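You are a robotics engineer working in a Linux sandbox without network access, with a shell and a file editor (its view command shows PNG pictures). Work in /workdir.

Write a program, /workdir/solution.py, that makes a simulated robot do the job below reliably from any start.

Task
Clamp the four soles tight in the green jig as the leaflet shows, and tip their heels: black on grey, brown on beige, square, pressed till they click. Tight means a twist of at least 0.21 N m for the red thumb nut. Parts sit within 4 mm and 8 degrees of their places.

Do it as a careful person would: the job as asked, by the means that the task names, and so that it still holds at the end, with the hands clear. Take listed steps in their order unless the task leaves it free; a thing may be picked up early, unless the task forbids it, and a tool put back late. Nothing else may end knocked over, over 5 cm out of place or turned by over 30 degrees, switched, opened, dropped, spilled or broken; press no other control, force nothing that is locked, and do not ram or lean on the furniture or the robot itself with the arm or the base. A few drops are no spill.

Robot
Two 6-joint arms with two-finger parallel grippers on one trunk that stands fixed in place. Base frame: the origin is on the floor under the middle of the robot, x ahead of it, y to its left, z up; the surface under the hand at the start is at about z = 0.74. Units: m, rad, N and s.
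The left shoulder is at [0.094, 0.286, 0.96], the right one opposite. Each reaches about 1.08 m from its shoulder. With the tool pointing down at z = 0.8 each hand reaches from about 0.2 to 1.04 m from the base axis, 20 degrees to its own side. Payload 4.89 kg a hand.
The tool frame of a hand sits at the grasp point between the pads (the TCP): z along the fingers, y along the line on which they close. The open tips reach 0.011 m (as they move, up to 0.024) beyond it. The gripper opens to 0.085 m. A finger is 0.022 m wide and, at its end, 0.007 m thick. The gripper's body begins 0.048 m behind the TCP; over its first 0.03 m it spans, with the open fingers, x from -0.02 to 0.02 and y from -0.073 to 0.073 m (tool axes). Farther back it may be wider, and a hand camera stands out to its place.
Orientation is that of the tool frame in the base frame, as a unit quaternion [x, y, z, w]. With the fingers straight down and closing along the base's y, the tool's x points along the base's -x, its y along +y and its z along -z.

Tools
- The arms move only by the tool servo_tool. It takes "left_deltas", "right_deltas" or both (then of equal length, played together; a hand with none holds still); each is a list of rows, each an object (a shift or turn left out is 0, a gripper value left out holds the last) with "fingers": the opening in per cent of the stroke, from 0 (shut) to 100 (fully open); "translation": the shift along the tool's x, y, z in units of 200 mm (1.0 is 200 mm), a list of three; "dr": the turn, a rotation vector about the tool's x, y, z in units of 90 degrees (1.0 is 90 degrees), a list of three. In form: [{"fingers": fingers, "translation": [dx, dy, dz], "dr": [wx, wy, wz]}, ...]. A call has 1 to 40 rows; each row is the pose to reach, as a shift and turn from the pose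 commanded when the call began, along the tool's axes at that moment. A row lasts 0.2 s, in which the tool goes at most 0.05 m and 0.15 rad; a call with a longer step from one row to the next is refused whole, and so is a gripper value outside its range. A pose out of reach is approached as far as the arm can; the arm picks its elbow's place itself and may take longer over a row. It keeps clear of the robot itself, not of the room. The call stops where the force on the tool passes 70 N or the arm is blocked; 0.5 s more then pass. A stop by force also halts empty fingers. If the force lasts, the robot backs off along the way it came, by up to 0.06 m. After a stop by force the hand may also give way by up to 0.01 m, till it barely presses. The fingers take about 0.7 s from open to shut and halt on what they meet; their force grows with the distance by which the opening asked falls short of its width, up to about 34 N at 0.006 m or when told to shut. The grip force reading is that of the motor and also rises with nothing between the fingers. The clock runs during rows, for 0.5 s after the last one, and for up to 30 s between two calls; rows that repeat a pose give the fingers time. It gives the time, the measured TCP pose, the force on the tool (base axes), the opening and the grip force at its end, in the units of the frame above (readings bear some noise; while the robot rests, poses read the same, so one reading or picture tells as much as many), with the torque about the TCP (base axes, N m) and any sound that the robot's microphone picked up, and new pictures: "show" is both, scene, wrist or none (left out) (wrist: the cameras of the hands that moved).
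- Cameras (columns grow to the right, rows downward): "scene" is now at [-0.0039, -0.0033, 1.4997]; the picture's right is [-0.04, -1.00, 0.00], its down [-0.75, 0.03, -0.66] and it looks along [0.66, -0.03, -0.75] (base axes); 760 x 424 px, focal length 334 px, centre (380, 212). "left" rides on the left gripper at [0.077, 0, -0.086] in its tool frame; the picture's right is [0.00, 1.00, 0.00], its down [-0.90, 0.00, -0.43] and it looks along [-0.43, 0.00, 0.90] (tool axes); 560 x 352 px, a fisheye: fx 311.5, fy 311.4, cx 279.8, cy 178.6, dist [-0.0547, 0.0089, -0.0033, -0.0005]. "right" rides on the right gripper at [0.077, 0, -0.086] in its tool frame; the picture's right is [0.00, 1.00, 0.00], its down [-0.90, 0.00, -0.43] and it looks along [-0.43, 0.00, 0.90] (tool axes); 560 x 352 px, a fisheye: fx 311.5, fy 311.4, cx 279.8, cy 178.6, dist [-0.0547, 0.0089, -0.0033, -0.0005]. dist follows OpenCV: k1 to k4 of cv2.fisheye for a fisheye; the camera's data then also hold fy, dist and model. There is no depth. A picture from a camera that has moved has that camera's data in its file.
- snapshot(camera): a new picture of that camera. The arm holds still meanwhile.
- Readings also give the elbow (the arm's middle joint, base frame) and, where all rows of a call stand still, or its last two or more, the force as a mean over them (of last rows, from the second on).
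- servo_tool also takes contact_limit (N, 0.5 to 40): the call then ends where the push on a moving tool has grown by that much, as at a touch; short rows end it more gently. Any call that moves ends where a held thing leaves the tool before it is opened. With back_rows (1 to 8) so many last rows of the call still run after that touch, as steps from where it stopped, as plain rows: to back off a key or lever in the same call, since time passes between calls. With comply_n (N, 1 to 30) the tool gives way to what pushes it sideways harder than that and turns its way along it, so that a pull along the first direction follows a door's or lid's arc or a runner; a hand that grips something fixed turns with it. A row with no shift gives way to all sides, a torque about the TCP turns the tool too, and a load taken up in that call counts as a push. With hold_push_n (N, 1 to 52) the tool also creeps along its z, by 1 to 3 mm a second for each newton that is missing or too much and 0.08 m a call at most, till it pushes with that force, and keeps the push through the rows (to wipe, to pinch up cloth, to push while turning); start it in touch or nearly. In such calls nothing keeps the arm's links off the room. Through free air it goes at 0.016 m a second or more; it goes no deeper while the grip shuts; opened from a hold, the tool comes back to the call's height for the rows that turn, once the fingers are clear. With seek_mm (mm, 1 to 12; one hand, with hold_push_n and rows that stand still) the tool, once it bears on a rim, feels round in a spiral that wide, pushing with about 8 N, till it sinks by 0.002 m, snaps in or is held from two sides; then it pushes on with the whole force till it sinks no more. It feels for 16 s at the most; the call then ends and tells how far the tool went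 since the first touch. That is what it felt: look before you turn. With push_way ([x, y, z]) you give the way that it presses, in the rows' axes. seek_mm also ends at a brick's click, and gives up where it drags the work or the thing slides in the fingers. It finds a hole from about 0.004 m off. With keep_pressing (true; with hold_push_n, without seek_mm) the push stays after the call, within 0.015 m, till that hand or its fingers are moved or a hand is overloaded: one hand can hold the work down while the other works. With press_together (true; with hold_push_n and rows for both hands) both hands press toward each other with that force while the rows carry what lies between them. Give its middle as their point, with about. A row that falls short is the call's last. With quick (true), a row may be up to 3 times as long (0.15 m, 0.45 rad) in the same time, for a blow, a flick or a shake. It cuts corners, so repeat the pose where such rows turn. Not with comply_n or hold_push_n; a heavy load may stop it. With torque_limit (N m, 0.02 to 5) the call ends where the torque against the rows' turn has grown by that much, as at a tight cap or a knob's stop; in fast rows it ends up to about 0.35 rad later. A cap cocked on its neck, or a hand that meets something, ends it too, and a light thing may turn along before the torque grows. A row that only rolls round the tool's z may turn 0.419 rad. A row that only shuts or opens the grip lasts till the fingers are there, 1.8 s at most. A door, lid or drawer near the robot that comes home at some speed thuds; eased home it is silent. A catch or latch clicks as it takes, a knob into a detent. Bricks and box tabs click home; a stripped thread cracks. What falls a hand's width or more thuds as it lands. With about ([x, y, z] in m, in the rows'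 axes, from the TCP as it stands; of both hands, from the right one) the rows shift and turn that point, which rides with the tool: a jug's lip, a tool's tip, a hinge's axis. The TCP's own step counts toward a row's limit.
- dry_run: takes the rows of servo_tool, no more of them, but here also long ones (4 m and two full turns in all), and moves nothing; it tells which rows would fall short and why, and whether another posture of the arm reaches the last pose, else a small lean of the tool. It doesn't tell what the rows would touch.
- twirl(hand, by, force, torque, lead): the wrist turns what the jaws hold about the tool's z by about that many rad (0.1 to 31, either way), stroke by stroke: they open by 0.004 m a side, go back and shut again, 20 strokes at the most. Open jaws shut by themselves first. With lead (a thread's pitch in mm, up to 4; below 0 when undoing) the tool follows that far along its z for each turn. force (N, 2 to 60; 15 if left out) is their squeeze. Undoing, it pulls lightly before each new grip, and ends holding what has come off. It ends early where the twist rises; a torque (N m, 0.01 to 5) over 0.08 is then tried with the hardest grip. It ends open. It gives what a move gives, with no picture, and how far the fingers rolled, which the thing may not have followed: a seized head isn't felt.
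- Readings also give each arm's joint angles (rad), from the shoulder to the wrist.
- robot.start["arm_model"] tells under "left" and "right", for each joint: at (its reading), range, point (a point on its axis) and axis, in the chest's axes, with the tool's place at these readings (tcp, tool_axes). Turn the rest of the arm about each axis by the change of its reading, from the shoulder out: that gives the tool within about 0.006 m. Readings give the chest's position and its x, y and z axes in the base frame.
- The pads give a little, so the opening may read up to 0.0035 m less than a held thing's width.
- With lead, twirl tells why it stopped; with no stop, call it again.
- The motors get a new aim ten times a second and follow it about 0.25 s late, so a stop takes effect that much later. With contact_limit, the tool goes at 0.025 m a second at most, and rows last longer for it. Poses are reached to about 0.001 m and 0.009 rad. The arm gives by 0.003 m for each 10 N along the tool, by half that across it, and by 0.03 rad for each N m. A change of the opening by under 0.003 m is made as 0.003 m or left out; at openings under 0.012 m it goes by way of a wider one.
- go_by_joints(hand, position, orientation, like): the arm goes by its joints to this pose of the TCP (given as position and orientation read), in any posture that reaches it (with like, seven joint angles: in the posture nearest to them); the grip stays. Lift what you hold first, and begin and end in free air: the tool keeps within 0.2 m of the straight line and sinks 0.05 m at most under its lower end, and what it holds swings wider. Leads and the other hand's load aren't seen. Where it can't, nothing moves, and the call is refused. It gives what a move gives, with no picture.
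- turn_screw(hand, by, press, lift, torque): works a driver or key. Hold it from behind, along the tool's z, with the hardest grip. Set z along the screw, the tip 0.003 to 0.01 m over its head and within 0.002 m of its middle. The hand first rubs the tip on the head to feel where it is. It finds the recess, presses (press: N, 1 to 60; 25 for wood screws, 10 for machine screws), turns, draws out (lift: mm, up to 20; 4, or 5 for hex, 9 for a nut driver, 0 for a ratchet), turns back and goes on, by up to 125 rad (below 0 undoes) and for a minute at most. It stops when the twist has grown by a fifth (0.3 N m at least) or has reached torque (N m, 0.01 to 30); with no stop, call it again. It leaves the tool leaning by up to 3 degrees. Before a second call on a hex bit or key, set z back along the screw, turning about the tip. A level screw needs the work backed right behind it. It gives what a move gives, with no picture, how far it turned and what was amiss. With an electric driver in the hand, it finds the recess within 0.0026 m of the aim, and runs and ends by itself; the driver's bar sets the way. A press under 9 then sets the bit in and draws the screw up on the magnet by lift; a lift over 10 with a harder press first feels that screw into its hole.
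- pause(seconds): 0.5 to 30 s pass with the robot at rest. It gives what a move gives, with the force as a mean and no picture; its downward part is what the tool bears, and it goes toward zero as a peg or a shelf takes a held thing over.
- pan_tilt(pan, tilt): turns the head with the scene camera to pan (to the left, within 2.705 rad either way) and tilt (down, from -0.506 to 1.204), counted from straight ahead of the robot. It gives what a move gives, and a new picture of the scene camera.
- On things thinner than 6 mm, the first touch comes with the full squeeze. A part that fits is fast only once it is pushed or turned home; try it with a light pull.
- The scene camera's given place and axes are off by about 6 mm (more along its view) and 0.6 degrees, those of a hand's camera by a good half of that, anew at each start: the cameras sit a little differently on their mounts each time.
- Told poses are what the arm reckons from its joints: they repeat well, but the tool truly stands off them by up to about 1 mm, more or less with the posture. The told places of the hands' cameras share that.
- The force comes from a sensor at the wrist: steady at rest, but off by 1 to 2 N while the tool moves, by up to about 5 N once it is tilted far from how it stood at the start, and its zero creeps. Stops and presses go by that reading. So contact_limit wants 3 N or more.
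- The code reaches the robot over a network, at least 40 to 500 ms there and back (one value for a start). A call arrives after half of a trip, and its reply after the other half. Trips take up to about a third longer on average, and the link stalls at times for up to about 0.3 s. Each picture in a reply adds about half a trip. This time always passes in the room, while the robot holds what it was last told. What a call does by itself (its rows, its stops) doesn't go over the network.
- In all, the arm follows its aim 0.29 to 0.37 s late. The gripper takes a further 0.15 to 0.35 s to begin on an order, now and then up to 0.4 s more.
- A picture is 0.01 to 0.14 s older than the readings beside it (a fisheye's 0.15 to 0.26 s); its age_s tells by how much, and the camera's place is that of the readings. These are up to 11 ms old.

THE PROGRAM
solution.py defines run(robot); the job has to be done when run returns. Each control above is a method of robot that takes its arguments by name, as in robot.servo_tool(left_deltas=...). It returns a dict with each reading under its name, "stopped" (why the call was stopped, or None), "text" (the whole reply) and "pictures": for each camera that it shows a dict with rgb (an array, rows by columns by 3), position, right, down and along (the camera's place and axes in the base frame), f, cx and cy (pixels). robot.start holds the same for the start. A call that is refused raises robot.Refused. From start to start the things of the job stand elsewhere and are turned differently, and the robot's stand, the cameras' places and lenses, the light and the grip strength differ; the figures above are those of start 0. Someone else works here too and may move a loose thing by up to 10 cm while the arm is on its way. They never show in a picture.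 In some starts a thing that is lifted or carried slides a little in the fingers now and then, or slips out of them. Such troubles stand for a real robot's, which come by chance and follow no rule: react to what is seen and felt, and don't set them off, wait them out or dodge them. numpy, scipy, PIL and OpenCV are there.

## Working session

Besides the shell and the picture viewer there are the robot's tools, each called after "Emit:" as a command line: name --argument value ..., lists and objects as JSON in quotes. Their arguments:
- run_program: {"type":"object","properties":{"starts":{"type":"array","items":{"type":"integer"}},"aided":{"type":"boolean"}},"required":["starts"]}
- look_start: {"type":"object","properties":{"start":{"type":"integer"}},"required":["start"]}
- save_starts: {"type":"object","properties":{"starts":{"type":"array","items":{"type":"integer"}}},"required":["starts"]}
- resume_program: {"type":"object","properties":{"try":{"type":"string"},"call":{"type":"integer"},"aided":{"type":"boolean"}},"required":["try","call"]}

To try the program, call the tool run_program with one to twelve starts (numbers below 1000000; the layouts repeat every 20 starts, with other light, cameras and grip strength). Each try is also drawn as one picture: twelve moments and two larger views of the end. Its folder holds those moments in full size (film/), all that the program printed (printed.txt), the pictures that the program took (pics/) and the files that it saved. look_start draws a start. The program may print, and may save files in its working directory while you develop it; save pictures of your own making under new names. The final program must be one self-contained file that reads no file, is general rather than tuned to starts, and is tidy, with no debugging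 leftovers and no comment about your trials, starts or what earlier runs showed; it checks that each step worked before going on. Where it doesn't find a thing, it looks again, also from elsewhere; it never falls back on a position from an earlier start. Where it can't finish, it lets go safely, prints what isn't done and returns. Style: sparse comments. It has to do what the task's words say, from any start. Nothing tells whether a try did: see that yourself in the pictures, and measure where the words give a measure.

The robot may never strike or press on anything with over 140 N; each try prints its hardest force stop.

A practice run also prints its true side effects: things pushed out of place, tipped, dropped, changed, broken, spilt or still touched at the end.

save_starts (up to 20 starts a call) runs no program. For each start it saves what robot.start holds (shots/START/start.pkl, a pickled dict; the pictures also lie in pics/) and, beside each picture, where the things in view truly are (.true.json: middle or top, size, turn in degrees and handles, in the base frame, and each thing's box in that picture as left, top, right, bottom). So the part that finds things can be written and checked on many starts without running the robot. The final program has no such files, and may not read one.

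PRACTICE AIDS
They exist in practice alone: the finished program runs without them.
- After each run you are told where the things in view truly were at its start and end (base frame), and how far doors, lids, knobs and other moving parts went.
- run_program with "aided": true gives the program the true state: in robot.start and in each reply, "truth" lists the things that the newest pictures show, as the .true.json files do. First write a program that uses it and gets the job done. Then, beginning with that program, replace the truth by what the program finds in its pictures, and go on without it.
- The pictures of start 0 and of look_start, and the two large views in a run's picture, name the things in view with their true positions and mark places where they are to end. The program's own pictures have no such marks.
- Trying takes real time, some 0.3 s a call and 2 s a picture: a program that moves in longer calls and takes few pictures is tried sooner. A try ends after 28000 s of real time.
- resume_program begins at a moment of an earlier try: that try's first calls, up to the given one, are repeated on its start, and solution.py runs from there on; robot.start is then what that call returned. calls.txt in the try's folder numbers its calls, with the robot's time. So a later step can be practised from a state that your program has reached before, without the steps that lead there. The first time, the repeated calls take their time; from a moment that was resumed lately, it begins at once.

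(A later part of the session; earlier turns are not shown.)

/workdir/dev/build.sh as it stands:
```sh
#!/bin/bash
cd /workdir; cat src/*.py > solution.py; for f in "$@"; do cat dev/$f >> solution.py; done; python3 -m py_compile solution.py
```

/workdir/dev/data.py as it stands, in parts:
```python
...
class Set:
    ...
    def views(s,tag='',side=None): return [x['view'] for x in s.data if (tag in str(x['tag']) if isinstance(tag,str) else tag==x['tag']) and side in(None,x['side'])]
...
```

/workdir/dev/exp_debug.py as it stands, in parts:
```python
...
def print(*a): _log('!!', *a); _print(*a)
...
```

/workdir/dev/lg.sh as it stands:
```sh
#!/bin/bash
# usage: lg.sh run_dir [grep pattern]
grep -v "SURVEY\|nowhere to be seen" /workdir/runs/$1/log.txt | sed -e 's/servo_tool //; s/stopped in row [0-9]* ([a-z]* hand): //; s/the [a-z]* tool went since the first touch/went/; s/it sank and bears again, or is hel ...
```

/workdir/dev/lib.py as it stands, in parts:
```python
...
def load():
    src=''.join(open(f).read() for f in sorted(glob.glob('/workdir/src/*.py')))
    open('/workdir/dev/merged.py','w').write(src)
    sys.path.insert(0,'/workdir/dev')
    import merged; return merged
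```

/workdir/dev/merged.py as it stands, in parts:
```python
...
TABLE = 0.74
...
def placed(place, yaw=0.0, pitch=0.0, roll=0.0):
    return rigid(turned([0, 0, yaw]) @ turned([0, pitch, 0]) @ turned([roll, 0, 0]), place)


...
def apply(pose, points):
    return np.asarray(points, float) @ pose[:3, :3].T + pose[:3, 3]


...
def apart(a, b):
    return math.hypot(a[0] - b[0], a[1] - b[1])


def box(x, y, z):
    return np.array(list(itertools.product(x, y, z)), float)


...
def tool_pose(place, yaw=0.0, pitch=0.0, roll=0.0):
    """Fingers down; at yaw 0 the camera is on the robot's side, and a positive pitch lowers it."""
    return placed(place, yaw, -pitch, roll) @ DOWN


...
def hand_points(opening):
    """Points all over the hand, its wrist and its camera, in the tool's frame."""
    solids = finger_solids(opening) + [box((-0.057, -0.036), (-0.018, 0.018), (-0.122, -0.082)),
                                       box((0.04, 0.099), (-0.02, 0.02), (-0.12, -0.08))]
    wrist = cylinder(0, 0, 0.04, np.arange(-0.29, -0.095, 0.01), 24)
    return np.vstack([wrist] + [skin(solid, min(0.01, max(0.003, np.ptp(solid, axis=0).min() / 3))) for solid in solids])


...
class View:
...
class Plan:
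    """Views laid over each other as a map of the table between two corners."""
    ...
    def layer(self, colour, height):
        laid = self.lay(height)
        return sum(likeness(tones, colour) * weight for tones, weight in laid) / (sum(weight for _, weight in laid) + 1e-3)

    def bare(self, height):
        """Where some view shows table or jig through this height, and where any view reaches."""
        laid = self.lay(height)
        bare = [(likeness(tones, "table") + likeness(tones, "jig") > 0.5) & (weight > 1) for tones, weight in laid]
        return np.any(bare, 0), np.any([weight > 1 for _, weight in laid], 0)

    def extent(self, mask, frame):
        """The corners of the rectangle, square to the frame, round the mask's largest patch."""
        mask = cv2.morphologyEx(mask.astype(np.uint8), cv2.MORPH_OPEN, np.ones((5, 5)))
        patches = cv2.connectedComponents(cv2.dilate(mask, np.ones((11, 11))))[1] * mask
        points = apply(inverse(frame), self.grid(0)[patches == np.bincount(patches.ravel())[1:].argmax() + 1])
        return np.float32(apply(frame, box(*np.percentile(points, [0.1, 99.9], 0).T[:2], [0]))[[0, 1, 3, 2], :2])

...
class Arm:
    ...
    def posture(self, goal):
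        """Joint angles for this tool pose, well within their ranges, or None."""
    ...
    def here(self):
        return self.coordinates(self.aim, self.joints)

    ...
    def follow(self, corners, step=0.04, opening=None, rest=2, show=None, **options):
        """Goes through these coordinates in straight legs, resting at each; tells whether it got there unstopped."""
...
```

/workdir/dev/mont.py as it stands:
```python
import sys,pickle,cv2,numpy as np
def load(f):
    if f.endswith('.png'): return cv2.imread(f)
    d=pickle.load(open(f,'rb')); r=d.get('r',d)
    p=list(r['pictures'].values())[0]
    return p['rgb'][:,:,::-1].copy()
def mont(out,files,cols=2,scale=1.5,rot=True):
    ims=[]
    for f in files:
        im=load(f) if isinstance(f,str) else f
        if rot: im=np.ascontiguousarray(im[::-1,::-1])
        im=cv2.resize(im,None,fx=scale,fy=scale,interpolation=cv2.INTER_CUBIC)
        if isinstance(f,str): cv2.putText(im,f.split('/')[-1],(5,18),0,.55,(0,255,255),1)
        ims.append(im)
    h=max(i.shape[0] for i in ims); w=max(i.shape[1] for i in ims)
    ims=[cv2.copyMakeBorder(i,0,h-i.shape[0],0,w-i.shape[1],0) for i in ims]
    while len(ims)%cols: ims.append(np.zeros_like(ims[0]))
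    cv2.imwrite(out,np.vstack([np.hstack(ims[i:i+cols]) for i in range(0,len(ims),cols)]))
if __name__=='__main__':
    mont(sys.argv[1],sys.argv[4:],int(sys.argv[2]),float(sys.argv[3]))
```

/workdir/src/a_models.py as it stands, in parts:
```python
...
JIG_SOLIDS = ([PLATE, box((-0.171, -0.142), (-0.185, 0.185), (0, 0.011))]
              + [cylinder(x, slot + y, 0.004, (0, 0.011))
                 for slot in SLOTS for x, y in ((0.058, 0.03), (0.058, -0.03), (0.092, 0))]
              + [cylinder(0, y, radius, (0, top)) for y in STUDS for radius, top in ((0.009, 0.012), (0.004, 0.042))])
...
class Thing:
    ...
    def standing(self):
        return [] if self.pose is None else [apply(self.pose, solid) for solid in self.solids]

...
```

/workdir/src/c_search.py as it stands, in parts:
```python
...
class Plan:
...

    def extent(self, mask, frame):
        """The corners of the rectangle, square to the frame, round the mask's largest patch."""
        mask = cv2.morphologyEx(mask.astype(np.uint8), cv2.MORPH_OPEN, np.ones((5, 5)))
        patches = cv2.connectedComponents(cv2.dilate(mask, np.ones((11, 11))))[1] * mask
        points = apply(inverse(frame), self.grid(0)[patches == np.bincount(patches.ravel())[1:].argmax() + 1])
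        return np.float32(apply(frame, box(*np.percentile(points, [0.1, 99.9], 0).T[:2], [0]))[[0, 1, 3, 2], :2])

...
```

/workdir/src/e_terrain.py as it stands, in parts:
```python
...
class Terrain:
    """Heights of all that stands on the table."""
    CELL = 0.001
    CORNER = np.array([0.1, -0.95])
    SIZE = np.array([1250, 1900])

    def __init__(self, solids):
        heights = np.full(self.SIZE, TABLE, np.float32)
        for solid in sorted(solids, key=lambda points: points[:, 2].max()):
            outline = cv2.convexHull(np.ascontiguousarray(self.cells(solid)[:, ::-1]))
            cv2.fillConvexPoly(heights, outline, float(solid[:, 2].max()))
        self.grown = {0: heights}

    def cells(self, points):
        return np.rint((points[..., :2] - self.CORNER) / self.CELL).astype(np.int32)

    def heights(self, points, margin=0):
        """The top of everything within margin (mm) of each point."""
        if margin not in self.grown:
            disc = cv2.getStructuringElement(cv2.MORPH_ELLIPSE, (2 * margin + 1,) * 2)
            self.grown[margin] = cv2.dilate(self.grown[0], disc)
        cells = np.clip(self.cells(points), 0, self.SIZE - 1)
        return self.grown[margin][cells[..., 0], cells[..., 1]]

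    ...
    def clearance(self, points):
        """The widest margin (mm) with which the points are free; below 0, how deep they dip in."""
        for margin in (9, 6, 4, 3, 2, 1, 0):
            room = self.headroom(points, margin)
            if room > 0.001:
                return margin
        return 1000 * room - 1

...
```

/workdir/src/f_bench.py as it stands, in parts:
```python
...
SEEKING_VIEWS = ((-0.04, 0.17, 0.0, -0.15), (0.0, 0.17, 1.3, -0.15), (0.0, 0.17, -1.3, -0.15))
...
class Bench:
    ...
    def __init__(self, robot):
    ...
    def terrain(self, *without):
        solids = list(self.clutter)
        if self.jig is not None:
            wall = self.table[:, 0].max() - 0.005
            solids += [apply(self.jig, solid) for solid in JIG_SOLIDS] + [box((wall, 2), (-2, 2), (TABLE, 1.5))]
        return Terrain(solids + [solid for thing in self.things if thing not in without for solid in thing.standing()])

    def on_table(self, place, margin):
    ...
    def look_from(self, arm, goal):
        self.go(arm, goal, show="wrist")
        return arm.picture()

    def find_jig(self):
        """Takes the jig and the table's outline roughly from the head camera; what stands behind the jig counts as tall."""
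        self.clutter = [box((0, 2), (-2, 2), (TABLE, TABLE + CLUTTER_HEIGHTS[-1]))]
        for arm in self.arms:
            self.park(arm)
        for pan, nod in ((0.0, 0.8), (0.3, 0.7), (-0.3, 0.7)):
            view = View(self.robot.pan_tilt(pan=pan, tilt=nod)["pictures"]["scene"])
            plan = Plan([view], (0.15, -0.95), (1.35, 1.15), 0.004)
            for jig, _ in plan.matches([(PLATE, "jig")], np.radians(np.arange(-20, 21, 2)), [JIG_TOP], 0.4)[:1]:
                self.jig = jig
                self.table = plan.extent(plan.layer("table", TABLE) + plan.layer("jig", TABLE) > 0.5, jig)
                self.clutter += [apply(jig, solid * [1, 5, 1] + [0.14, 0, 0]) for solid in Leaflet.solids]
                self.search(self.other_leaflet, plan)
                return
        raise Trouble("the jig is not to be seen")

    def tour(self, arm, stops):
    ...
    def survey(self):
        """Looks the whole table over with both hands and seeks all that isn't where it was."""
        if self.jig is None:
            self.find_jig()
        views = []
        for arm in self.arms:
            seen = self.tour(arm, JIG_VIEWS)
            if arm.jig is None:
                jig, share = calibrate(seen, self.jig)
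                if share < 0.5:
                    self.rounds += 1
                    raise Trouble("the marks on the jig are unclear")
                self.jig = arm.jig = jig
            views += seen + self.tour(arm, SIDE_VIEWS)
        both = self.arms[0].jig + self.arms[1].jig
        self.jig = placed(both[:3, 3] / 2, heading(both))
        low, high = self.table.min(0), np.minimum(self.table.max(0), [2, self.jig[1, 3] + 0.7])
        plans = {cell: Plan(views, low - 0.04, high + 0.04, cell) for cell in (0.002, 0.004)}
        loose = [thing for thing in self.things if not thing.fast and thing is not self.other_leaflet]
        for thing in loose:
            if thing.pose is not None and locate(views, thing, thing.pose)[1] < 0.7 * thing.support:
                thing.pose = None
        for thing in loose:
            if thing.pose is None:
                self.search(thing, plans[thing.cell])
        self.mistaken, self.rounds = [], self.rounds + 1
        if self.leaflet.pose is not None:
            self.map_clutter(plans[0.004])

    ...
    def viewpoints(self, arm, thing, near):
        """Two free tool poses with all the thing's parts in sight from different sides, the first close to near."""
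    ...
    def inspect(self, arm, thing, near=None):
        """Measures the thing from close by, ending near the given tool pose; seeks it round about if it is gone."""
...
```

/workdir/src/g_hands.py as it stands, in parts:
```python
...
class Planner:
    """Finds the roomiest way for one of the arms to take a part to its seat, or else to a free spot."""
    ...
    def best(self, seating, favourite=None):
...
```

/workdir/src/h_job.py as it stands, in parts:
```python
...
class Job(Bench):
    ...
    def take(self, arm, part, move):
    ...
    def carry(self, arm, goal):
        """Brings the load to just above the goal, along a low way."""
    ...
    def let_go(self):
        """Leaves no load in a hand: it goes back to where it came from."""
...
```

View /workdir/v/m.png

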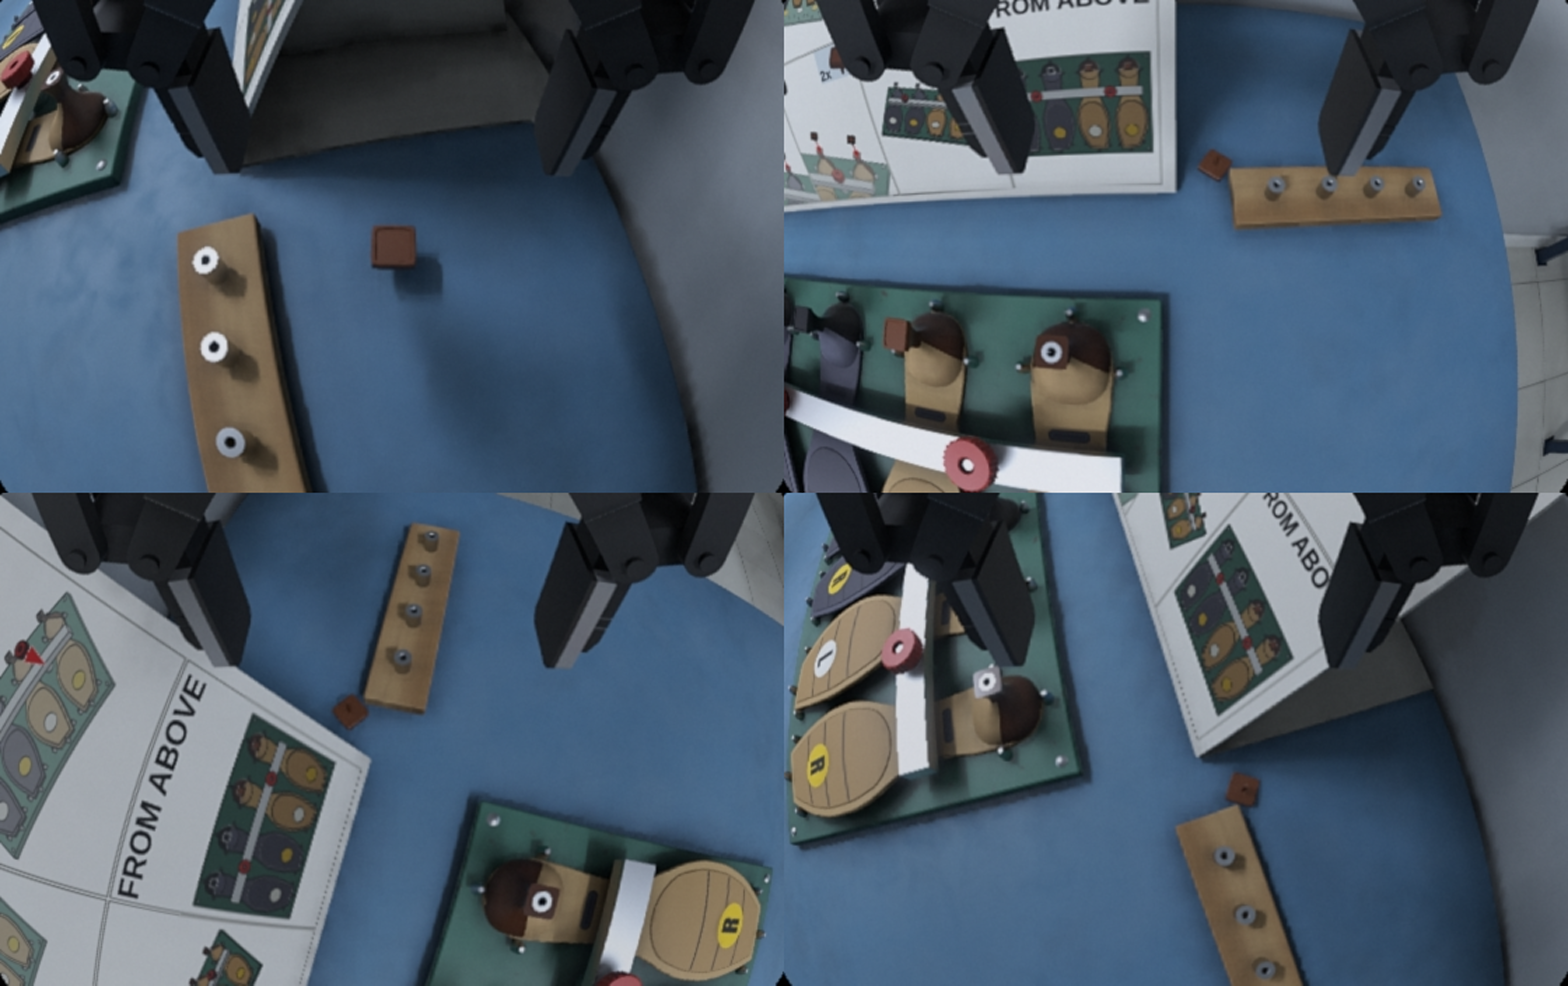

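```bash
cd /workdir && dev/lg.sh 023_start203 | grep -n "red nut" | head; dev/lg.sh 023_start203 | grep -A4 "PUT red nut" | head -24; cat dev/lib.py dev/show.py; python3 - <<'E'
import pickle
d=pickle.load(open('/workdir/runs/023_start200/odd.pkl','rb'))
print(d['start'].keys())
for t in d['start']['truth']:
    if 'tip' in t['name'] or 'nut' in t['name']: print(t)
print(d['start']['arm_model']['left'])
E
```

```text
52:[136 427s] PUT red nut [0.9525 0.2379 0.7513] cpu 40
53:[139 446s] saw red nut q0.92 [0.9517 0.2383 0.7526] yaw 31 tilt 0.0 moved 1.6 TRUE err [-0.3 0.3 0.3] yaw 0.0 tilt 0
55:[139 446s] !! Trying to put the red nut in its place: a place is out of reach.
56:[139 446s] PUT red nut [0.9517 0.2383 0.7526] cpu 47
57:[141 457s] saw red nut q0.86 [0.9515 0.2383 0.7526] yaw 33 tilt 0.0 moved 0.2 TRUE err [-0.5 0.3 0.3] yaw 0.0 tilt 0
59:[141 457s] !! Trying to put the red nut in its place: a place is out of reach.
60:[141 457s] PUT red nut [0.9515 0.2383 0.7526] cpu 54
61:[143 469s] saw red nut q0.89 [0.9515 0.2384 0.7526] yaw 31 tilt 0.0 moved 0.1 TRUE err [-0.5 0.4 0.3] yaw -0.0 tilt 0
63:[143 469s] !! Trying to put the red nut in its place: a place is out of reach.
64:[143 469s] PUT red nut [0.9515 0.2384 0.7526] cpu 61
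[136 427s] PUT red nut [0.9525 0.2379 0.7513] cpu 40
[139 446s] saw red nut q0.92 [0.9517 0.2383 0.7526] yaw 31 tilt 0.0 moved 1.6 TRUE err [-0.3 0.3 0.3] yaw 0.0 tilt 0
[139 446s] take left [0.9487 0.24 0.7703] [-0.52 0.45 0.] 0.044 -> [0.6535 0.0452 0.8175] [-0.02 0.45 0.] 0.044 True
[139 446s] !! Trying to put the red nut in its place: a place is out of reach.
[139 446s] PUT red nut [0.9517 0.2383 0.7526] cpu 47
[141 457s] saw red nut q0.86 [0.9515 0.2383 0.7526] yaw 33 tilt 0.0 moved 0.2 TRUE err [-0.5 0.3 0.3] yaw 0.0 tilt 0
[141 457s] take left [0.9486 0.24 0.7703] [-0.52 0.45 0.] 0.044 -> [0.6535 0.0453 0.8175] [-0.05 0.45 0.] 0.044 True
[141 457s] !! Trying to put the red nut in its place: a place is out of reach.
[141 457s] PUT red nut [0.9515 0.2383 0.7526] cpu 54
[143 469s] saw red nut q0.89 [0.9515 0.2384 0.7526] yaw 31 tilt 0.0 moved 0.1 TRUE err [-0.5 0.4 0.3] yaw -0.0 tilt 0
[143 469s] take left [0.9485 0.2401 0.7703] [-0.52 0.45 0.] 0.044 -> [0.6535 0.0452 0.8175] [-0.01 0.45 -0.] 0.044 True
[143 469s] !! Trying to put the red nut in its place: a place is out of reach.
[143 469s] PUT red nut [0.9515 0.2384 0.7526] cpu 61
[145 481s] saw red nut q0.89 [0.9515 0.2383 0.7526] yaw 32 tilt 0.0 moved 0.1 TRUE err [-0.5 0.3 0.3] yaw -0.0 tilt 0
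[145 481s] take left [0.9486 0.24 0.7703] [-0.52 0.45 0.] 0.044 -> [0.6535 0.0452 0.8175] [-0.04 0.45 0.] 0.044 True
[145 481s] !! Trying to put the red nut in its place: a place is out of reach.
[145 481s] PUT red nut [0.9515 0.2383 0.7526] cpu 68
[147 492s] saw red nut q0.86 [0.9515 0.2383 0.7526] yaw 32 tilt 0.0 moved 0.1 TRUE err [-0.5 0.3 0.3] yaw 0.0 tilt 0
[147 492s] take left [0.9485 0.24 0.7703] [-0.52 0.45 0.] 0.044 -> [0.6535 0.0453 0.8175] [-0.04 0.45 -0.] 0.044 True
[147 492s] !! Trying to put the red nut in its place: a place is out of reach.
[147 492s] PUT red nut [0.9515 0.2383 0.7526] cpu 74
[149 504s] saw red nut q0.86 [0.9513 0.2384 0.7526] yaw 32 tilt 0.0 moved 0.2 TRUE err [-0.7 0.4 0.3] yaw -0.0 tilt 0
[149 504s] take left [0.9484 0.2401 0.7703] [-0.52 0.45 0.] 0.044 -> [0.6535 0.0452 0.8175] [-0.03 0.45 -0.] 0.044 True
[149 504s] !! Trying to put the red nut in its place: a place is out of reach.
import glob,sys,types
def load():
    src=''.join(open(f).read() for f in sorted(glob.glob('/workdir/src/*.py')))
    open('/workdir/dev/merged.py','w').write(src)
    sys.path.insert(0,'/workdir/dev')
    import merged; return merged
from data import *
def crop(v,th,P,half=40,size=240,like=None):
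    c=v.project(middles(th,P).mean(0)); k=size/(2*half)
    src=v.rgb[:,:,::-1] if like is None else np.repeat(likeness(v.tones,like)[...,None],3,2)*255
    A=np.array([[k,0,size/2-k*c[0]],[0,k,size/2-k*c[1]]])
    im=cv2.warpAffine(np.ascontiguousarray(src),A,(size,size),flags=cv2.INTER_CUBIC).clip(0,255).astype(np.uint8)
    for solid,col in th.parts_at(P):
        pts,px,nr=outline(v,P,solid)
        for p in px: cv2.circle(im,tuple(np.rint(A@np.r_[p,1]).astype(int)),1,(0,0,255),-1)
        e=Edges(v,P,solid,col,2)
        if len(e.points):
            for p in v.project(apply(P,e.points))-e.misses(P)[:,None]*e.normals: cv2.circle(im,tuple(np.rint(A@np.r_[p,1]).astype(int)),1,(0,255,0),-1)
    return im
def sheet(ims,cols,out='v/m.png'):
    ims=list(ims)
    while len(ims)%cols: ims.append(ims[0]*0)
    cv2.imwrite(out,np.vstack([np.hstack(ims[i:i+cols]) for i in range(0,len(ims),cols)]))
dict_keys(['stopped', 'text', 't', 'left_position', 'left_orientation', 'left_contact_force', 'left_wrist_torque', 'left_gripper_width', 'left_grasp_force', 'left_joint angles', 'left_elbow', 'right_position', 'right_orientation', 'right_contact_force', 'right_wrist_torque', 'right_gripper_width', 'right_grasp_force', 'right_joint angles', 'right_elbow', 'chest position', 'chest axes', 'head pan, tilt', 'truth', 'pictures', 'arm_model'])
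{'name': 'red thumb nut', 'centre': [0.814, 0.35, 0.749], 'size': [0.03, 0.03, 0.019], 'yaw': -23.0, 'tilt': 0, 'foot_top_z': [0.74, 0.759]}
{'name': 'red thumb nut', 'centre': [0.628, 0.453, 0.749], 'size': [0.03, 0.03, 0.019], 'yaw': 167.0, 'tilt': 0, 'foot_top_z': [0.74, 0.759]}
{'name': 'black peg tip', 'centre': [0.806, -0.231, 0.748], 'size': [0.018, 0.018, 0.017], 'yaw': 64.0, 'tilt': 0, 'foot_top_z': [0.74, 0.757]}
{'name': 'black peg tip', 'centre': [0.862, -0.427, 0.748], 'size': [0.018, 0.018, 0.017], 'yaw': -114.0, 'tilt': 0, 'foot_top_z': [0.74, 0.757]}
{'name': 'brown peg tip', 'centre': [0.904, -0.268, 0.748], 'size': [0.018, 0.018, 0.017], 'yaw': -102.0, 'tilt': 0, 'foot_top_z': [0.74, 0.757]}
{'name': 'brown peg tip', 'centre': [0.571, -0.046, 0.76], 'size': [0.018, 0.018, 0.017], 'yaw': 11.0, 'tilt': 0, 'foot_top_z': [0.752, 0.769]}
{'at': [-0.24662, 0.30281, 0.0, 1.53589, 1.83783, 1.57062, -0.24696], 'range': [[-2.96706, 2.96706], [-1.65806, 1.95477], [0.0, 0.0], [0.03491, 2.86234], [-1.15192, 4.76475], [-2.96706, 2.96706], [-3.05433, 3.05433]], 'point': [[0.06, 0.42, 0.0], [0.0937, 0.2862, 0.0], [0.0937, 0.2862, 0.0], [0.1846, 0.4442, 0.4057], [0.5512, 0.5365, 0.3019], [0.5822, 0.4133, 0.3019], [0.6791, 0.4377, 0.2018]], 'axis': [[0.0, 0.0, -1.0], [-0.2442, 0.9697, 0.0], [0.0, 0.0, 0.0], [-0.2442, 0.9697, 0.0], [0.2442, -0.9697, 0.0], [0.9697, 0.2442, -0.0009], [0.0009, 0.0004, 1.0]], 'slides': [False, False, False, False, False, False, False], 'tcp': [0.679, 0.4376, 0.0597], 'tool_axes': [[-1.0, 0.0002, 0.0009], [0.0002, 1.0, -0.0004], [-0.0009, -0.0004, -1.0]]}
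```

```bash
cd /workdir && cat > dev/t_ik.py <<'E'
import sys,pickle,types; sys.path.insert(0,'dev')
import lib; M=lib.load(); from merged import *
np.set_printoptions(precision=3,suppress=True,linewidth=200)
d=pickle.load(open('runs/023_start203/odd.pkl','rb'))
r=types.SimpleNamespace(start=d['start'])
a=Arm(r,'left')
for dz in np.arange(0,.2,.02):
    print(round(dz,2),a.posture(tool_pose([.9487,.24,.7703+dz],-.52,.45,0)), a.posture(tool_pose([.9487,.24,.7703+dz],-.52,.3,0)))
m=pickle.load(open('runs/023_start203/map1.pkl','rb')); print(m['jig'][:3,3]); print([(n,np.round(p[:3,3],3)) for n,p in m['things'] if p is not None])
E
python3 dev/t_ik.py
```

```text
0.0 [-0.008  1.076  0.     1.065  2.537  1.35  -0.483] [ 0.013  1.109  0.     0.921  2.294  1.427 -0.488]
0.02 [-0.008  1.048  0.     1.064  2.508  1.35  -0.483] [ 0.013  1.084  0.     0.917  2.265  1.427 -0.488]
0.04 [-0.008  1.021  0.     1.062  2.478  1.35  -0.483] [ 0.013  1.06   0.     0.91   2.234  1.427 -0.488]
0.06 [-0.008  0.995  0.     1.056  2.447  1.35  -0.483] [ 0.013  1.037  0.     0.9    2.201  1.427 -0.488]
0.08 [-0.008  0.969  0.     1.051  2.416  1.35  -0.483] [ 0.013  1.014  0.     0.891  2.17   1.427 -0.488]
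0.1 [-0.008  0.947  0.     1.039  2.382  1.35  -0.483] [ 0.013  0.996  0.     0.873  2.134  1.427 -0.488]
0.12 [-0.008  0.926  0.     1.025  2.346  1.35  -0.483] [ 0.013  0.979  0.     0.853  2.096  1.427 -0.488]
0.14 [-0.008  0.907  0.     1.007  2.31   1.35  -0.483] [ 0.013  0.965  0.     0.829  2.057  1.427 -0.488]
0.16 [-0.008  0.889  0.     0.987  2.272  1.35  -0.483] [ 0.013  0.952  0.     0.801  2.017  1.427 -0.488]
0.18 [-0.008  0.873  0.     0.963  2.232  1.35  -0.483] [ 0.013  0.941  0.     0.77   1.975  1.427 -0.488]
[ 0.657 -0.05   0.752]
[('leaflet', array([ 0.838, -0.042,  0.74 ])), ('other leaflet', array([0.811, 0.734, 0.74 ])), ('tip holder', array([ 0.804, -0.365,  0.74 ])), ('left grey sole', array([0.632, 0.212, 0.74 ])), ('right grey sole', array([ 0.64, -0.31,  0.74])), ('left beige sole', array([0.639, 0.342, 0.74 ])), ('right beige sole', array([ 0.568, -0.442,  0.74 ])), ('clamp bar', array([ 0.79 , -0.039,  0.747])), ('red nut', array([0.952, 0.238, 0.751])), ('red nut', array([0.829, 0.228, 0.752])), ('black tip', array([ 0.602, -0.157,  0.766])), ('black tip', array([ 0.868, -0.347,  0.753])), ('brown tip', array([ 0.886, -0.458,  0.754])), ('brown tip', array([ 0.772, -0.398,  0.755]))]
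```

```bash
cd /workdir && cat dev/data.py; python3 - <<'E'
import pickle,glob,numpy as np
for f in sorted(glob.glob('/workdir/runs/*/map1.pkl')):
    m=pickle.load(open(f,'rb')); print(f[-22:],np.round(m['jig'][:2,3],3),np.round(m['table']-m['jig'][:2,3],3).tolist())
E
```

```text
import sys,pickle,glob,json,time,numpy as np,cv2; sys.path.insert(0,'/workdir/dev')
import lib; M=lib.load(); from merged import *
from mont import mont
np.set_printoptions(precision=2,suppress=True,linewidth=200)
off=json.load(open('/workdir/dev/off.json'))
FILES=sorted(glob.glob('/workdir/runs/01[789]*/data.pkl'))
class Set:
    def __init__(s,n,calib=True):
        D=pickle.load(open(FILES[n],'rb')); s.n=n; s.start=D['start']
        s.jig=placed([.657+off[str(n)][0],off[str(n)][1],.752])
        s.lens={k:Lens(s.start['pictures'][k],s.start[k+'_position']) for k in('left','right')}
        if calib:
            C=pickle.load(open('/workdir/dev/calib.pkl','rb'))[n]
            for k in s.lens: s.lens[k].mount=C[k][0]
            s.jigs={k:C[k][1] for k in C}
        s.data=D['data']
        for x in s.data:
            v=x['view']=View(x['pic'],s.lens[x['side']],x['tool'],x['w']); v.truth=x['truth']; v.tag=x['tag']; v.side=x['side']
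    def views(s,tag='',side=None): return [x['view'] for x in s.data if (tag in str(x['tag']) if isinstance(tag,str) else tag==x['tag']) and side in(None,x['side'])]
    def things(s,tag='survey'):
        T={}
        for v in s.views(tag):
            for t in v.truth: T[t['name'],tuple(np.round(t['centre'],2))]=t
        return list(T.values())
/022_start200/map1.pkl [0.657 0.   ] [[-0.427, -0.474], [-0.427, 1.146], [0.369, 1.146], [0.369, -0.474]]
/022_start203/map1.pkl [ 0.657 -0.05 ] [[-0.443, -0.464], [-0.443, 1.196], [0.333, 1.196], [0.333, -0.464]]
/023_start200/map1.pkl [ 0.657 -0.   ] [[-0.427, -0.474], [-0.427, 1.146], [0.369, 1.146], [0.369, -0.474]]
/023_start203/map1.pkl [ 0.657 -0.05 ] [[-0.443, -0.464], [-0.443, 1.196], [0.333, 1.196], [0.333, -0.464]]
```

```bash
cd /workdir && cat > dev/t_tab.py <<'E'
from data import *
for n in range(0,20,2):
    s=Set(n); vs=s.views('survey'); j=s.jig[:2,3]
    p=Plan(vs,j+[-.55,-.6],j+[.5,.7],.004)
    m=p.layer('table',TABLE)+p.layer('jig',TABLE)>.5
    b=p.bare(TABLE)[0]
    e=p.extent(m,s.jig)-j; e2=p.extent(b,s.jig)-j
    sv=View(s.start['pictures']['scene']); q=Plan([sv],(0.15, -0.95), (1.35, 1.15), 0.004)
    e3=q.extent(q.layer('table',TABLE)+q.layer('jig',TABLE)>.5,s.jig)-j
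    print(n,len(vs),np.round(np.r_[e[0],e[2]]*1000),np.round(np.r_[e2[0],e2[2]]*1000),np.round(np.r_[e3[0],e3[2]]*1000))
E
python3 dev/t_tab.py
```

```text
0 14 [-430. -476.  362.  696.] [-430. -476.  362.  696.] [-495. -478.  377. 1146.]
2 14 [-430. -476.  362.  696.] [-430. -476.  362.  696.] [-427. -460.  377. 1188.]
4 14 [-430. -476.  362.  696.] [-430. -476.  362.  696.] [ -207. -1000.   593.  -236.]
6 14 [-426. -476.  362.  696.] [-426. -476.  362.  696.] [-441. -474.  383. 1146.]
8 14 [-426. -476.  362.  696.] [-430. -476.  362.  696.] [-541. -480.  351. 1096.]
10 14 [-426. -476.  362.  696.] [-426. -476.  362.  696.] [-447. -472.  349. 1128.]
12 14 [-430. -476.  362.  696.] [-430. -476.  362.  696.] [-587. -476.  365.  996.]
14 14 [-426. -476.  362.  696.] [-427. -476.  362.  696.] [-443. -484.  676. 1196.]
16 14 [-434. -476.  362.  696.] [-434. -476.  362.  696.] [-439. -480.  389. 1196.]
18 14 [-426. -476.  362.  696.] [-426. -476.  366.  696.] [-499. -476.  357.  980.]
```

```bash
cd /workdir && python3 - <<'E'
import re
def sub(f,a,b,n=1):
    s=open(f).read(); assert s.count(a)>=1,(f,a); open(f,'w').write(s.replace(a,b) if n==0 else s.replace(a,b,n))
sub('src/e_terrain.py','''    """Heights of all that stands on the table."""''','''    """Heights of all that stands on the table, up to the wall behind it."""''')
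sub('src/e_terrain.py','''    def __init__(self, solids):
''','''    def __init__(self, solids, wall=math.inf):
        self.wall = wall
''')
sub('src/e_terrain.py','''        return self.grown[margin][cells[..., 0], cells[..., 1]]''','''        return self.grown[margin][cells[..., 0], cells[..., 1]] + (points[..., 0] > self.wall)''')
sub('src/f_bench.py','''        solids = list(self.clutter)
        if self.jig is not None:
            wall = self.table[:, 0].max() - 0.005
            solids += [apply(self.jig, solid) for solid in JIG_SOLIDS] + [box((wall, 2), (-2, 2), (TABLE, 1.5))]
        return Terrain(solids + [solid for thing in self.things if thing not in without for solid in thing.standing()])
''','''        if self.jig is None:
            return Terrain(self.clutter)
        solids = [solid for thing in self.things if thing not in without for solid in thing.standing()]
        return Terrain(solids + self.clutter + [apply(self.jig, solid) for solid in JIG_SOLIDS], self.table[:, 0].max() - 0.005)
''')
sub('src/f_bench.py','''        low, high = self.table.min(0), np.minimum(self.table.max(0), [2, self.jig[1, 3] + 0.7])
        plans = {cell: Plan(views, low - 0.04, high + 0.04, cell) for cell in (0.002, 0.004)}
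''','''        self.table = Plan(views, self.jig[:2, 3] - 0.7, self.jig[:2, 3] + 0.7, 0.004).table_top(self.jig)
        plans = {cell: Plan(views, self.table.min(0) - 0.04, self.table.max(0) + 0.04, cell) for cell in (0.002, 0.004)}
''')
sub('src/f_bench.py','''                self.jig = jig
                self.table = plan.extent(plan.layer("table", TABLE) + plan.layer("jig", TABLE) > 0.5, jig)
''','''                self.jig, self.table = jig, plan.table_top(jig)
''')
sub('src/c_search.py','''    def extent(self, mask, frame):
        """The corners of the rectangle, square to the frame, round the mask's largest patch."""
        mask = cv2''','''    def table_top(self, frame):
        """The corners of the rectangle, square to the frame, round the largest patch of table and jig."""
        mask = self.layer("table", TABLE) + self.layer("jig", TABLE) > 0.5
        mask = cv2''')
E
cat > dev/exp_drop.py <<'E'

def _drop(robot):
    job = Job(robot); job.survey(); rng = np.random.default_rng(int(robot.start['left_position'][0] * 1e4))
    out = []
    try:
        for part in job.tips + job.nuts:
            try:
                if part.pose is None: continue
                move = Planner(job, part).best(False); arm = move.arm
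                job.inspect(arm, part, move.grasp); move = Planner(job, part).best(False, arm); arm = move.arm
                job.take(arm, part, move)
                for _ in range(200):
                    spot = job.jig[:3, 3] + [rng.uniform(-.3, .12), arm.outward * rng.uniform(-.05, .3), 0]; spot[2] = TABLE + rng.uniform(.05, .1)
                    goal = tool_pose(spot, rng.uniform(-1, 1), rng.uniform(-.5, .3))
                    if arm.posture(goal) is not None and job.terrain(part).clearance(apply(goal, hand_points(.044))) == 9: break
                job.carry(arm, goal); arm.load = None; at = (arm.pose @ arm.hold)[:3, 3]
                arm.follow([arm.here() + [.02, 0, 0, 0, 0, 0]], opening=.044, step=.01)
                part.pose = placed(at)
                x, y = (at - job.jig[:3, 3])[:2] * [1, arm.outward]
                far = job.tour(arm, [(x + ahead, y, *rest) for ahead, *rest in SEEKING_VIEWS])
                key = {'red nut': 'red thumb', 'black tip': 'black peg', 'brown tip': 'brown peg'}[part.name]
                others = [p.place for p in job.parts if p is not part and p.name == part.name and p.pose is not None]
                ts = [t for v in far for t in v.truth if key in t['name'] and all(apart(t['centre'], o) > .012 for o in others)]
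                rec = dict(name=part.name, at=at, far=[v.shot for v in far], near=[], jig=job.jig, ajig=arm.jig, table=job.table, clutter=job.clutter,
                           things=[t.pose for t in job.things], index=job.things.index(part), truth=None)
                out.append(rec)
                if not ts: print('lost', part.name); part.pose = None; continue
                t = rec['truth'] = ts[-1]; print(part.name, np.round(at, 3), t)
                part.pose = placed(t['centre'])
                for yaw in (0, 1.6 * arm.outward):
                    for pose in job.viewpoints(arm, part, tool_pose([0, 0, 0], yaw)): rec['near'].append(job.look_from(arm, pose).shot)
            except Trouble as e:
                print(e); job.let_go()
    finally:
        _pickle.dump(dict(start=dict(robot.start), recs=out), open('drop.pkl', 'wb'))
_run = _drop
E
dev/build.sh exp_debug.py exp_drop.py
```

```text
(no output)
```

Emit:
run_program --starts '[301,304,306,310,313,315]' --aided true

```text
start 301: the program ran to its end; ended at 426 s after 125 calls; force stops 0; side effects: none; picture: runs/024_start301/film.png
truly, at the start (base frame, m): left grey sandal sole middle [0.624, 0.363, 0.763], turned 179.0 degrees; right grey sandal sole middle [0.611, -0.161, 0.763], turned 179.0 degrees; left beige sandal sole middle [0.585, 0.5, 0.763], turned 163.0 degrees; right beige sandal sole middle [0.581, -0.276, 0.763], turned 175.0 degrees; clamp bar middle [0.809, 0.079, 0.747], turned -91.0 degrees; red thumb nut middle [0.879, 0.485, 0.749], turned -140.0 degrees; red thumb nut middle [0.888, 0.388, 0.749], turned -25.0 degrees; black peg tip middle [0.694, 0.002, 0.76], turned -5.0 degrees; black peg tip middle [0.612, -0.066, 0.76], turned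 38.0 degrees; brown peg tip middle [0.771, 0.065, 0.748], turned -88.0 degrees; brown peg tip middle [0.747, -0.343, 0.748], turned 85.0 degrees; water coupling middle [0.645, 0.625, 0.772], turned 90.0 degrees; seat core middle [0.55, 0.625, 0.748], turned -90.0 degrees; tip holder middle [0.805, -0.215, 0.753], turned -90.0 degrees; copper sprue bush middle [0.7, 0.625, 0.762], turned -90.0 degrees; drilled holder middle [0.705, 0.625, 0.753], turned -90.0 degrees
truly, at the end (base frame, m): 
black tip [0.374 0.358 0.786] {'name': 'black peg tip', 'centre': [0.345, 0.332, 0.748], 'size': [0.018, 0.018, 0.017], 'yaw': -42.0, 'tilt': 180, 'foot_top_z': [0.74, 0.757]}
black tip [ 0.559 -0.171  0.818] {'name': 'black peg tip', 'centre': [0.6, -0.192, 0.767], 'size': [0.018, 0.018, 0.017], 'yaw': 164.0, 'tilt': 175, 'foot_top_z': [0.758, 0.776]}
lost brown tip
lost brown tip
lost red nut
the red nut slipped out

start 304: the program ran to its end; ended at 403 s after 126 calls; force stops 0; side effects: none; picture: runs/024_start304/film.png
truly, at the start (base frame, m): left grey sandal sole middle [0.658, 0.316, 0.763], turned 174.0 degrees; right grey sandal sole middle [0.741, -0.207, 0.763], turned -180.0 degrees; left beige sandal sole middle [0.629, 0.44, 0.763], turned 175.0 degrees; right beige sandal sole middle [0.743, -0.311, 0.763], turned -179.0 degrees; clamp bar middle [0.912, 0.047, 0.747], turned -90.0 degrees; red thumb nut middle [0.881, 0.322, 0.749], turned -95.0 degrees; red thumb nut middle [0.942, 0.387, 0.749], turned -87.0 degrees; black peg tip middle [0.869, 0.044, 0.748], turned -61.0 degrees; black peg tip middle [0.933, -0.381, 0.748], turned -28.0 degrees; brown peg tip middle [0.887, -0.026, 0.748], turned 65.0 degrees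; brown peg tip middle [0.668, -0.393, 0.748], turned 117.0 degrees; seat core middle [0.65, 0.575, 0.748], turned -90.0 degrees; water coupling middle [0.745, 0.575, 0.772], turned 90.0 degrees; copper sprue bush middle [0.8, 0.575, 0.762], turned -90.0 degrees; cavity block middle [0.65, 0.652, 0.766], turned -90.0 degrees; drilled holder middle [0.805, 0.575, 0.753], turned -90.0 degrees
truly, at the end (base frame, m): 
black tip [0.664 0.148 0.795] {'name': 'black peg tip', 'centre': [0.662, 0.161, 0.761], 'size': [0.018, 0.018, 0.017], 'yaw': -92.0, 'tilt': 90, 'foot_top_z': [0.752, 0.77]}
the black tip slipped out
lost brown tip
lost brown tip
lost red nut
lost red nut

start 306: the program ran to its end; ended at 465 s after 130 calls; force stops 0; side effects: none; picture: runs/024_start306/film.png
truly, at the start (base frame, m): left grey sandal sole middle [0.571, 0.26, 0.763], turned -179.0 degrees; right grey sandal sole middle [0.668, -0.263, 0.763], turned 179.0 degrees; left beige sandal sole middle [0.665, 0.368, 0.763], turned 179.0 degrees; right beige sandal sole middle [0.666, -0.372, 0.763], turned 179.0 degrees; clamp bar middle [0.85, 0.0, 0.747], turned -90.0 degrees; red thumb nut middle [0.651, 0.457, 0.749], turned 31.0 degrees; red thumb nut middle [0.883, 0.402, 0.749], turned 120.0 degrees; black peg tip middle [0.713, -0.073, 0.76], turned 75.0 degrees; black peg tip middle [0.854, -0.2, 0.748], turned 110.0 degrees; brown peg tip middle [0.776, 0.143, 0.76], turned 66.0 degrees; brown peg tip middle [0.634, -0.445, 0.748], turned -79.0 degrees; water coupling middle [0.695, 0.525, 0.772], turned 90.0 degrees; seat core middle [0.6, 0.525, 0.748], turned -90.0 degrees; copper sprue bush middle [0.75, 0.525, 0.762], turned -90.0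 degrees; guide pillar middle [0.815, 0.525, 0.792], turned -90.0 degrees; drilled holder middle [0.755, 0.525, 0.753], turned -90.0 degrees
truly, at the end (base frame, m): left grey sandal sole middle [0.571, 0.26, 0.763], turned -179.0 degrees; right grey sandal sole middle [0.668, -0.263, 0.763], turned 179.0 degrees; left beige sandal sole middle [0.665, 0.368, 0.763], turned 179.0 degrees; right beige sandal sole middle [0.666, -0.372, 0.763], turned 179.0 degrees; clamp bar middle [0.85, 0.0, 0.747], turned -90.0 degrees; red thumb nut middle [0.447, -0.252, 0.755], turned 90.0 degrees; black peg tip middle [0.725, -0.079, 0.757], turned 72.0 degrees; black peg tip middle [0.684, -0.024, 0.76], turned -52.0 degrees; brown peg tip middle [0.367, -0.01, 0.749], turned -146.0 degrees; brown peg tip middle [0.5, -0.019, 0.745], turned -31.0 degrees; tip holder middle [0.855, -0.315, 0.753], turned -90.0 degrees
black tip [ 0.677 -0.059  0.819] {'name': 'black peg tip', 'centre': [0.684, -0.024, 0.76], 'size': [0.018, 0.018, 0.017], 'yaw': -52.0, 'tilt': 180, 'foot_top_z': [0.752, 0.769]}
the black tip is gone
brown tip [ 0.419 -0.036  0.821] {'name': 'brown peg tip', 'centre': [0.367, -0.01, 0.749], 'size': [0.018, 0.018, 0.017], 'yaw': -146.0, 'tilt': 90, 'foot_top_z': [0.74, 0.758]}
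brown tip [ 0.454 -0.062  0.786] {'name': 'brown peg tip', 'centre': [0.5, -0.019, 0.745], 'size': [0.018, 0.018, 0.017], 'yaw': -31.0, 'tilt': 56, 'foot_top_z': [0.733, 0.758]}
red nut [0.541 0.263 0.793] {'name': 'red thumb nut', 'centre': [0.539, 0.262, 0.769], 'size': [0.03, 0.03, 0.019], 'yaw': 143.0, 'tilt': 5, 'foot_top_z': [0.757, 0.78]}
red nut [0.443 0.223 0.804] {'name': 'red thumb nut', 'centre': [0.447, -0.252, 0.755], 'size': [0.03, 0.03, 0.019], 'yaw': 90.0, 'tilt': 90, 'foot_top_z': [0.734, 0.776]}

start 310: the program ran to its end; ended at 418 s after 138 calls; force stops 0; side effects: none; picture: runs/024_start310/film.png
truly, at the start (base frame, m): left grey sandal sole middle [0.618, 0.213, 0.763], turned -178.0 degrees; right grey sandal sole middle [0.636, -0.336, 0.763], turned 178.0 degrees; left beige sandal sole middle [0.618, 0.319, 0.763], turned 179.0 degrees; right beige sandal sole middle [0.556, -0.462, 0.763], turned 170.0 degrees; clamp bar middle [0.806, -0.046, 0.747], turned -89.0 degrees; red thumb nut middle [0.65, 0.41, 0.749], turned 24.0 degrees; red thumb nut middle [0.834, 0.276, 0.749], turned -54.0 degrees; black peg tip middle [0.772, -0.215, 0.748], turned 52.0 degrees; black peg tip middle [0.875, -0.389, 0.748], turned 127.0 degrees; brown peg tip middle [0.856, -0.461, 0.748], turned -115.0 degrees; brown peg tip middle [0.814, -0.183, 0.762], turned -178.0 degrees; seat core middle [0.55, 0.475, 0.748], turned -90.0 degrees; water coupling middle [0.645, 0.475, 0.772], turned 90.0 degrees; copper sprue bush middle [0.7, 0.475, 0.762], turned -90.0 degrees; cavity block middle [0.55, 0.552, 0.766], turned -90.0 degrees; drilled holder middle [0.705, 0.475, 0.753], turned -90.0 degrees
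truly, at the end (base frame, m): 
black tip [ 0.767 -0.177  0.821] {'name': 'black peg tip', 'centre': [0.775, -0.194, 0.748], 'size': [0.018, 0.018, 0.017], 'yaw': -100.0, 'tilt': 180, 'foot_top_z': [0.74, 0.757]}
black tip [ 0.59  -0.315  0.781] {'name': 'black peg tip', 'centre': [0.59, -0.314, 0.763], 'size': [0.018, 0.018, 0.017], 'yaw': 49.0, 'tilt': 52, 'foot_top_z': [0.75, 0.776]}
brown tip [ 0.649 -0.345  0.8  ] {'name': 'brown peg tip', 'centre': [0.679, -0.322, 0.759], 'size': [0.018, 0.018, 0.017], 'yaw': -57.0, 'tilt': 169, 'foot_top_z': [0.748, 0.77]}
brown tip [ 0.606 -0.129  0.83 ] {'name': 'brown peg tip', 'centre': [0.656, -0.087, 0.76], 'size': [0.018, 0.018, 0.017], 'yaw': 177.0, 'tilt': 180, 'foot_top_z': [0.752, 0.769]}
lost red nut
lost red nut

start 313: the program ran to its end; ended at 465 s after 123 calls; force stops 0; side effects: none; picture: runs/024_start313/film.png
truly, at the start (base frame, m): left grey sandal sole middle [0.613, 0.339, 0.763], turned 178.0 degrees; right grey sandal sole middle [0.608, -0.207, 0.763], turned 177.0 degrees; left beige sandal sole middle [0.698, 0.463, 0.763], turned 5.0 degrees; right beige sandal sole middle [0.632, -0.351, 0.763], turned -5.0 degrees; clamp bar middle [0.851, 0.032, 0.747], turned -90.0 degrees; red thumb nut middle [0.888, 0.412, 0.749], turned 134.0 degrees; red thumb nut middle [0.884, 0.353, 0.749], turned 95.0 degrees; black peg tip middle [0.831, -0.37, 0.748], turned 59.0 degrees; black peg tip middle [0.84, -0.059, 0.762], turned 136.0 degrees; brown peg tip middle [0.931, -0.196, 0.76], turned -25.0 degrees; brown peg tip middle [0.881, -0.287, 0.748], turned -85.0 degrees; water coupling middle [0.695, 0.575, 0.772], turned 90.0 degrees; seat core middle [0.6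, 0.575, 0.748], turned -90.0 degrees; copper sprue bush middle [0.75, 0.575, 0.762], turned -90.0 degrees; drilled holder middle [0.755, 0.575, 0.753], turned -90.0 degrees; guide pillar middle [0.815, 0.575, 0.792], turned -90.0 degrees
truly, at the end (base frame, m): 
black tip [ 0.569 -0.084  0.818] {'name': 'black peg tip', 'centre': [0.63, -0.126, 0.761], 'size': [0.018, 0.018, 0.017], 'yaw': 114.0, 'tilt': 90, 'foot_top_z': [0.752, 0.77]}
lost black tip
the brown tip slipped out
the brown tip is not to be made out
lost red nut
red nut [0.436 0.132 0.79 ] {'name': 'red thumb nut', 'centre': [0.44, 0.134, 0.749], 'size': [0.03, 0.03, 0.019], 'yaw': 71.0, 'tilt': 0, 'foot_top_z': [0.74, 0.759]}

start 315: the program ran to its end; ended at 430 s after 131 calls; force stops 0; side effects: none; picture: runs/024_start315/film.png
truly, at the start (base frame, m): left grey sandal sole middle [0.591, 0.128, 0.763], turned 173.0 degrees; right grey sandal sole middle [0.609, -0.407, 0.763], turned 178.0 degrees; left beige sandal sole middle [0.566, 0.265, 0.763], turned 1.0 degrees; right beige sandal sole middle [0.553, -0.525, 0.763], turned 177.0 degrees; clamp bar middle [0.797, -0.082, 0.747], turned 95.0 degrees; red thumb nut middle [0.897, 0.159, 0.749], turned 134.0 degrees; red thumb nut middle [0.805, 0.279, 0.749], turned 90.0 degrees; black peg tip middle [0.671, -0.197, 0.76], turned 153.0 degrees; black peg tip middle [0.727, -0.224, 0.76], turned 96.0 degrees; brown peg tip middle [0.901, -0.534, 0.748], turned -34.0 degrees; brown peg tip middle [0.777, -0.283, 0.748], turned 178.0 degrees; water coupling middle [0.645, 0.375, 0.772], turned 90.0 degrees; seat core middle [0.55, 0.375, 0.748], turned -90.0 degrees; tipping leaflet middle [0.937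, -0.15, 0.873], turned -90.0 degrees; copper sprue bush middle [0.7, 0.375, 0.762], turned -90.0 degrees; cavity block middle [0.55, 0.452, 0.766], turned -90.0 degrees
truly, at the end (base frame, m): left grey sandal sole middle [0.591, 0.128, 0.763], turned 173.0 degrees; right grey sandal sole middle [0.609, -0.407, 0.763], turned 178.0 degrees; left beige sandal sole middle [0.566, 0.265, 0.763], turned 1.0 degrees; right beige sandal sole middle [0.553, -0.525, 0.763], turned 177.0 degrees; clamp bar middle [0.797, -0.082, 0.747], turned 95.0 degrees; red thumb nut middle [0.656, 0.112, 0.758], turned -7.0 degrees; red thumb nut middle [0.787, 0.2, 0.749], turned -22.0 degrees; black peg tip middle [0.338, -0.305, 0.745], turned -99.0 degrees; black peg tip middle [0.548, -0.408, 0.765], turned -17.0 degrees; brown peg tip middle [0.731, -0.125, 0.757], turned -155.0 degrees; water coupling middle [0.645, 0.375, 0.772], turned 90.0 degrees; copper sprue bush middle [0.7, 0.375, 0.762], turned -90.0 degrees; guide pillar middle [0.765, 0.375, 0.792], turned -90.0 degrees; drilled holder middle [0.705, 0.375, 0.753], turned -90.0 degrees; seat core middle [0.55, 0.375, 0.748], turned -90.0 degrees; cavity block middle [0.65, 0.452, 0.766], turned 90.0 degrees
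black tip [ 0.384 -0.256  0.828] {'name': 'black peg tip', 'centre': [0.338, -0.305, 0.745], 'size': [0.018, 0.018, 0.017], 'yaw': -99.0, 'tilt': 56, 'foot_top_z': [0.733, 0.758]}
black tip [ 0.572 -0.416  0.794] {'name': 'black peg tip', 'centre': [0.548, -0.408, 0.765], 'size': [0.018, 0.018, 0.017], 'yaw': -17.0, 'tilt': 175, 'foot_top_z': [0.756, 0.775]}
brown tip [ 0.621 -0.412  0.831] {'name': 'brown peg tip', 'centre': [0.668, -0.447, 0.745], 'size': [0.018, 0.018, 0.017], 'yaw': 62.0, 'tilt': 56, 'foot_top_z': [0.733, 0.758]}
brown tip [ 0.743 -0.109  0.792] {'name': 'brown peg tip', 'centre': [0.731, -0.125, 0.757], 'size': [0.018, 0.018, 0.017], 'yaw': -155.0, 'tilt': 56, 'foot_top_z': [0.745, 0.77]}
red nut [0.687 0.076 0.835] {'name': 'red thumb nut', 'centre': [0.656, 0.112, 0.758], 'size': [0.03, 0.03, 0.019], 'yaw': -7.0, 'tilt': 177, 'foot_top_z': [0.748, 0.769]}
the red nut slipped out
```

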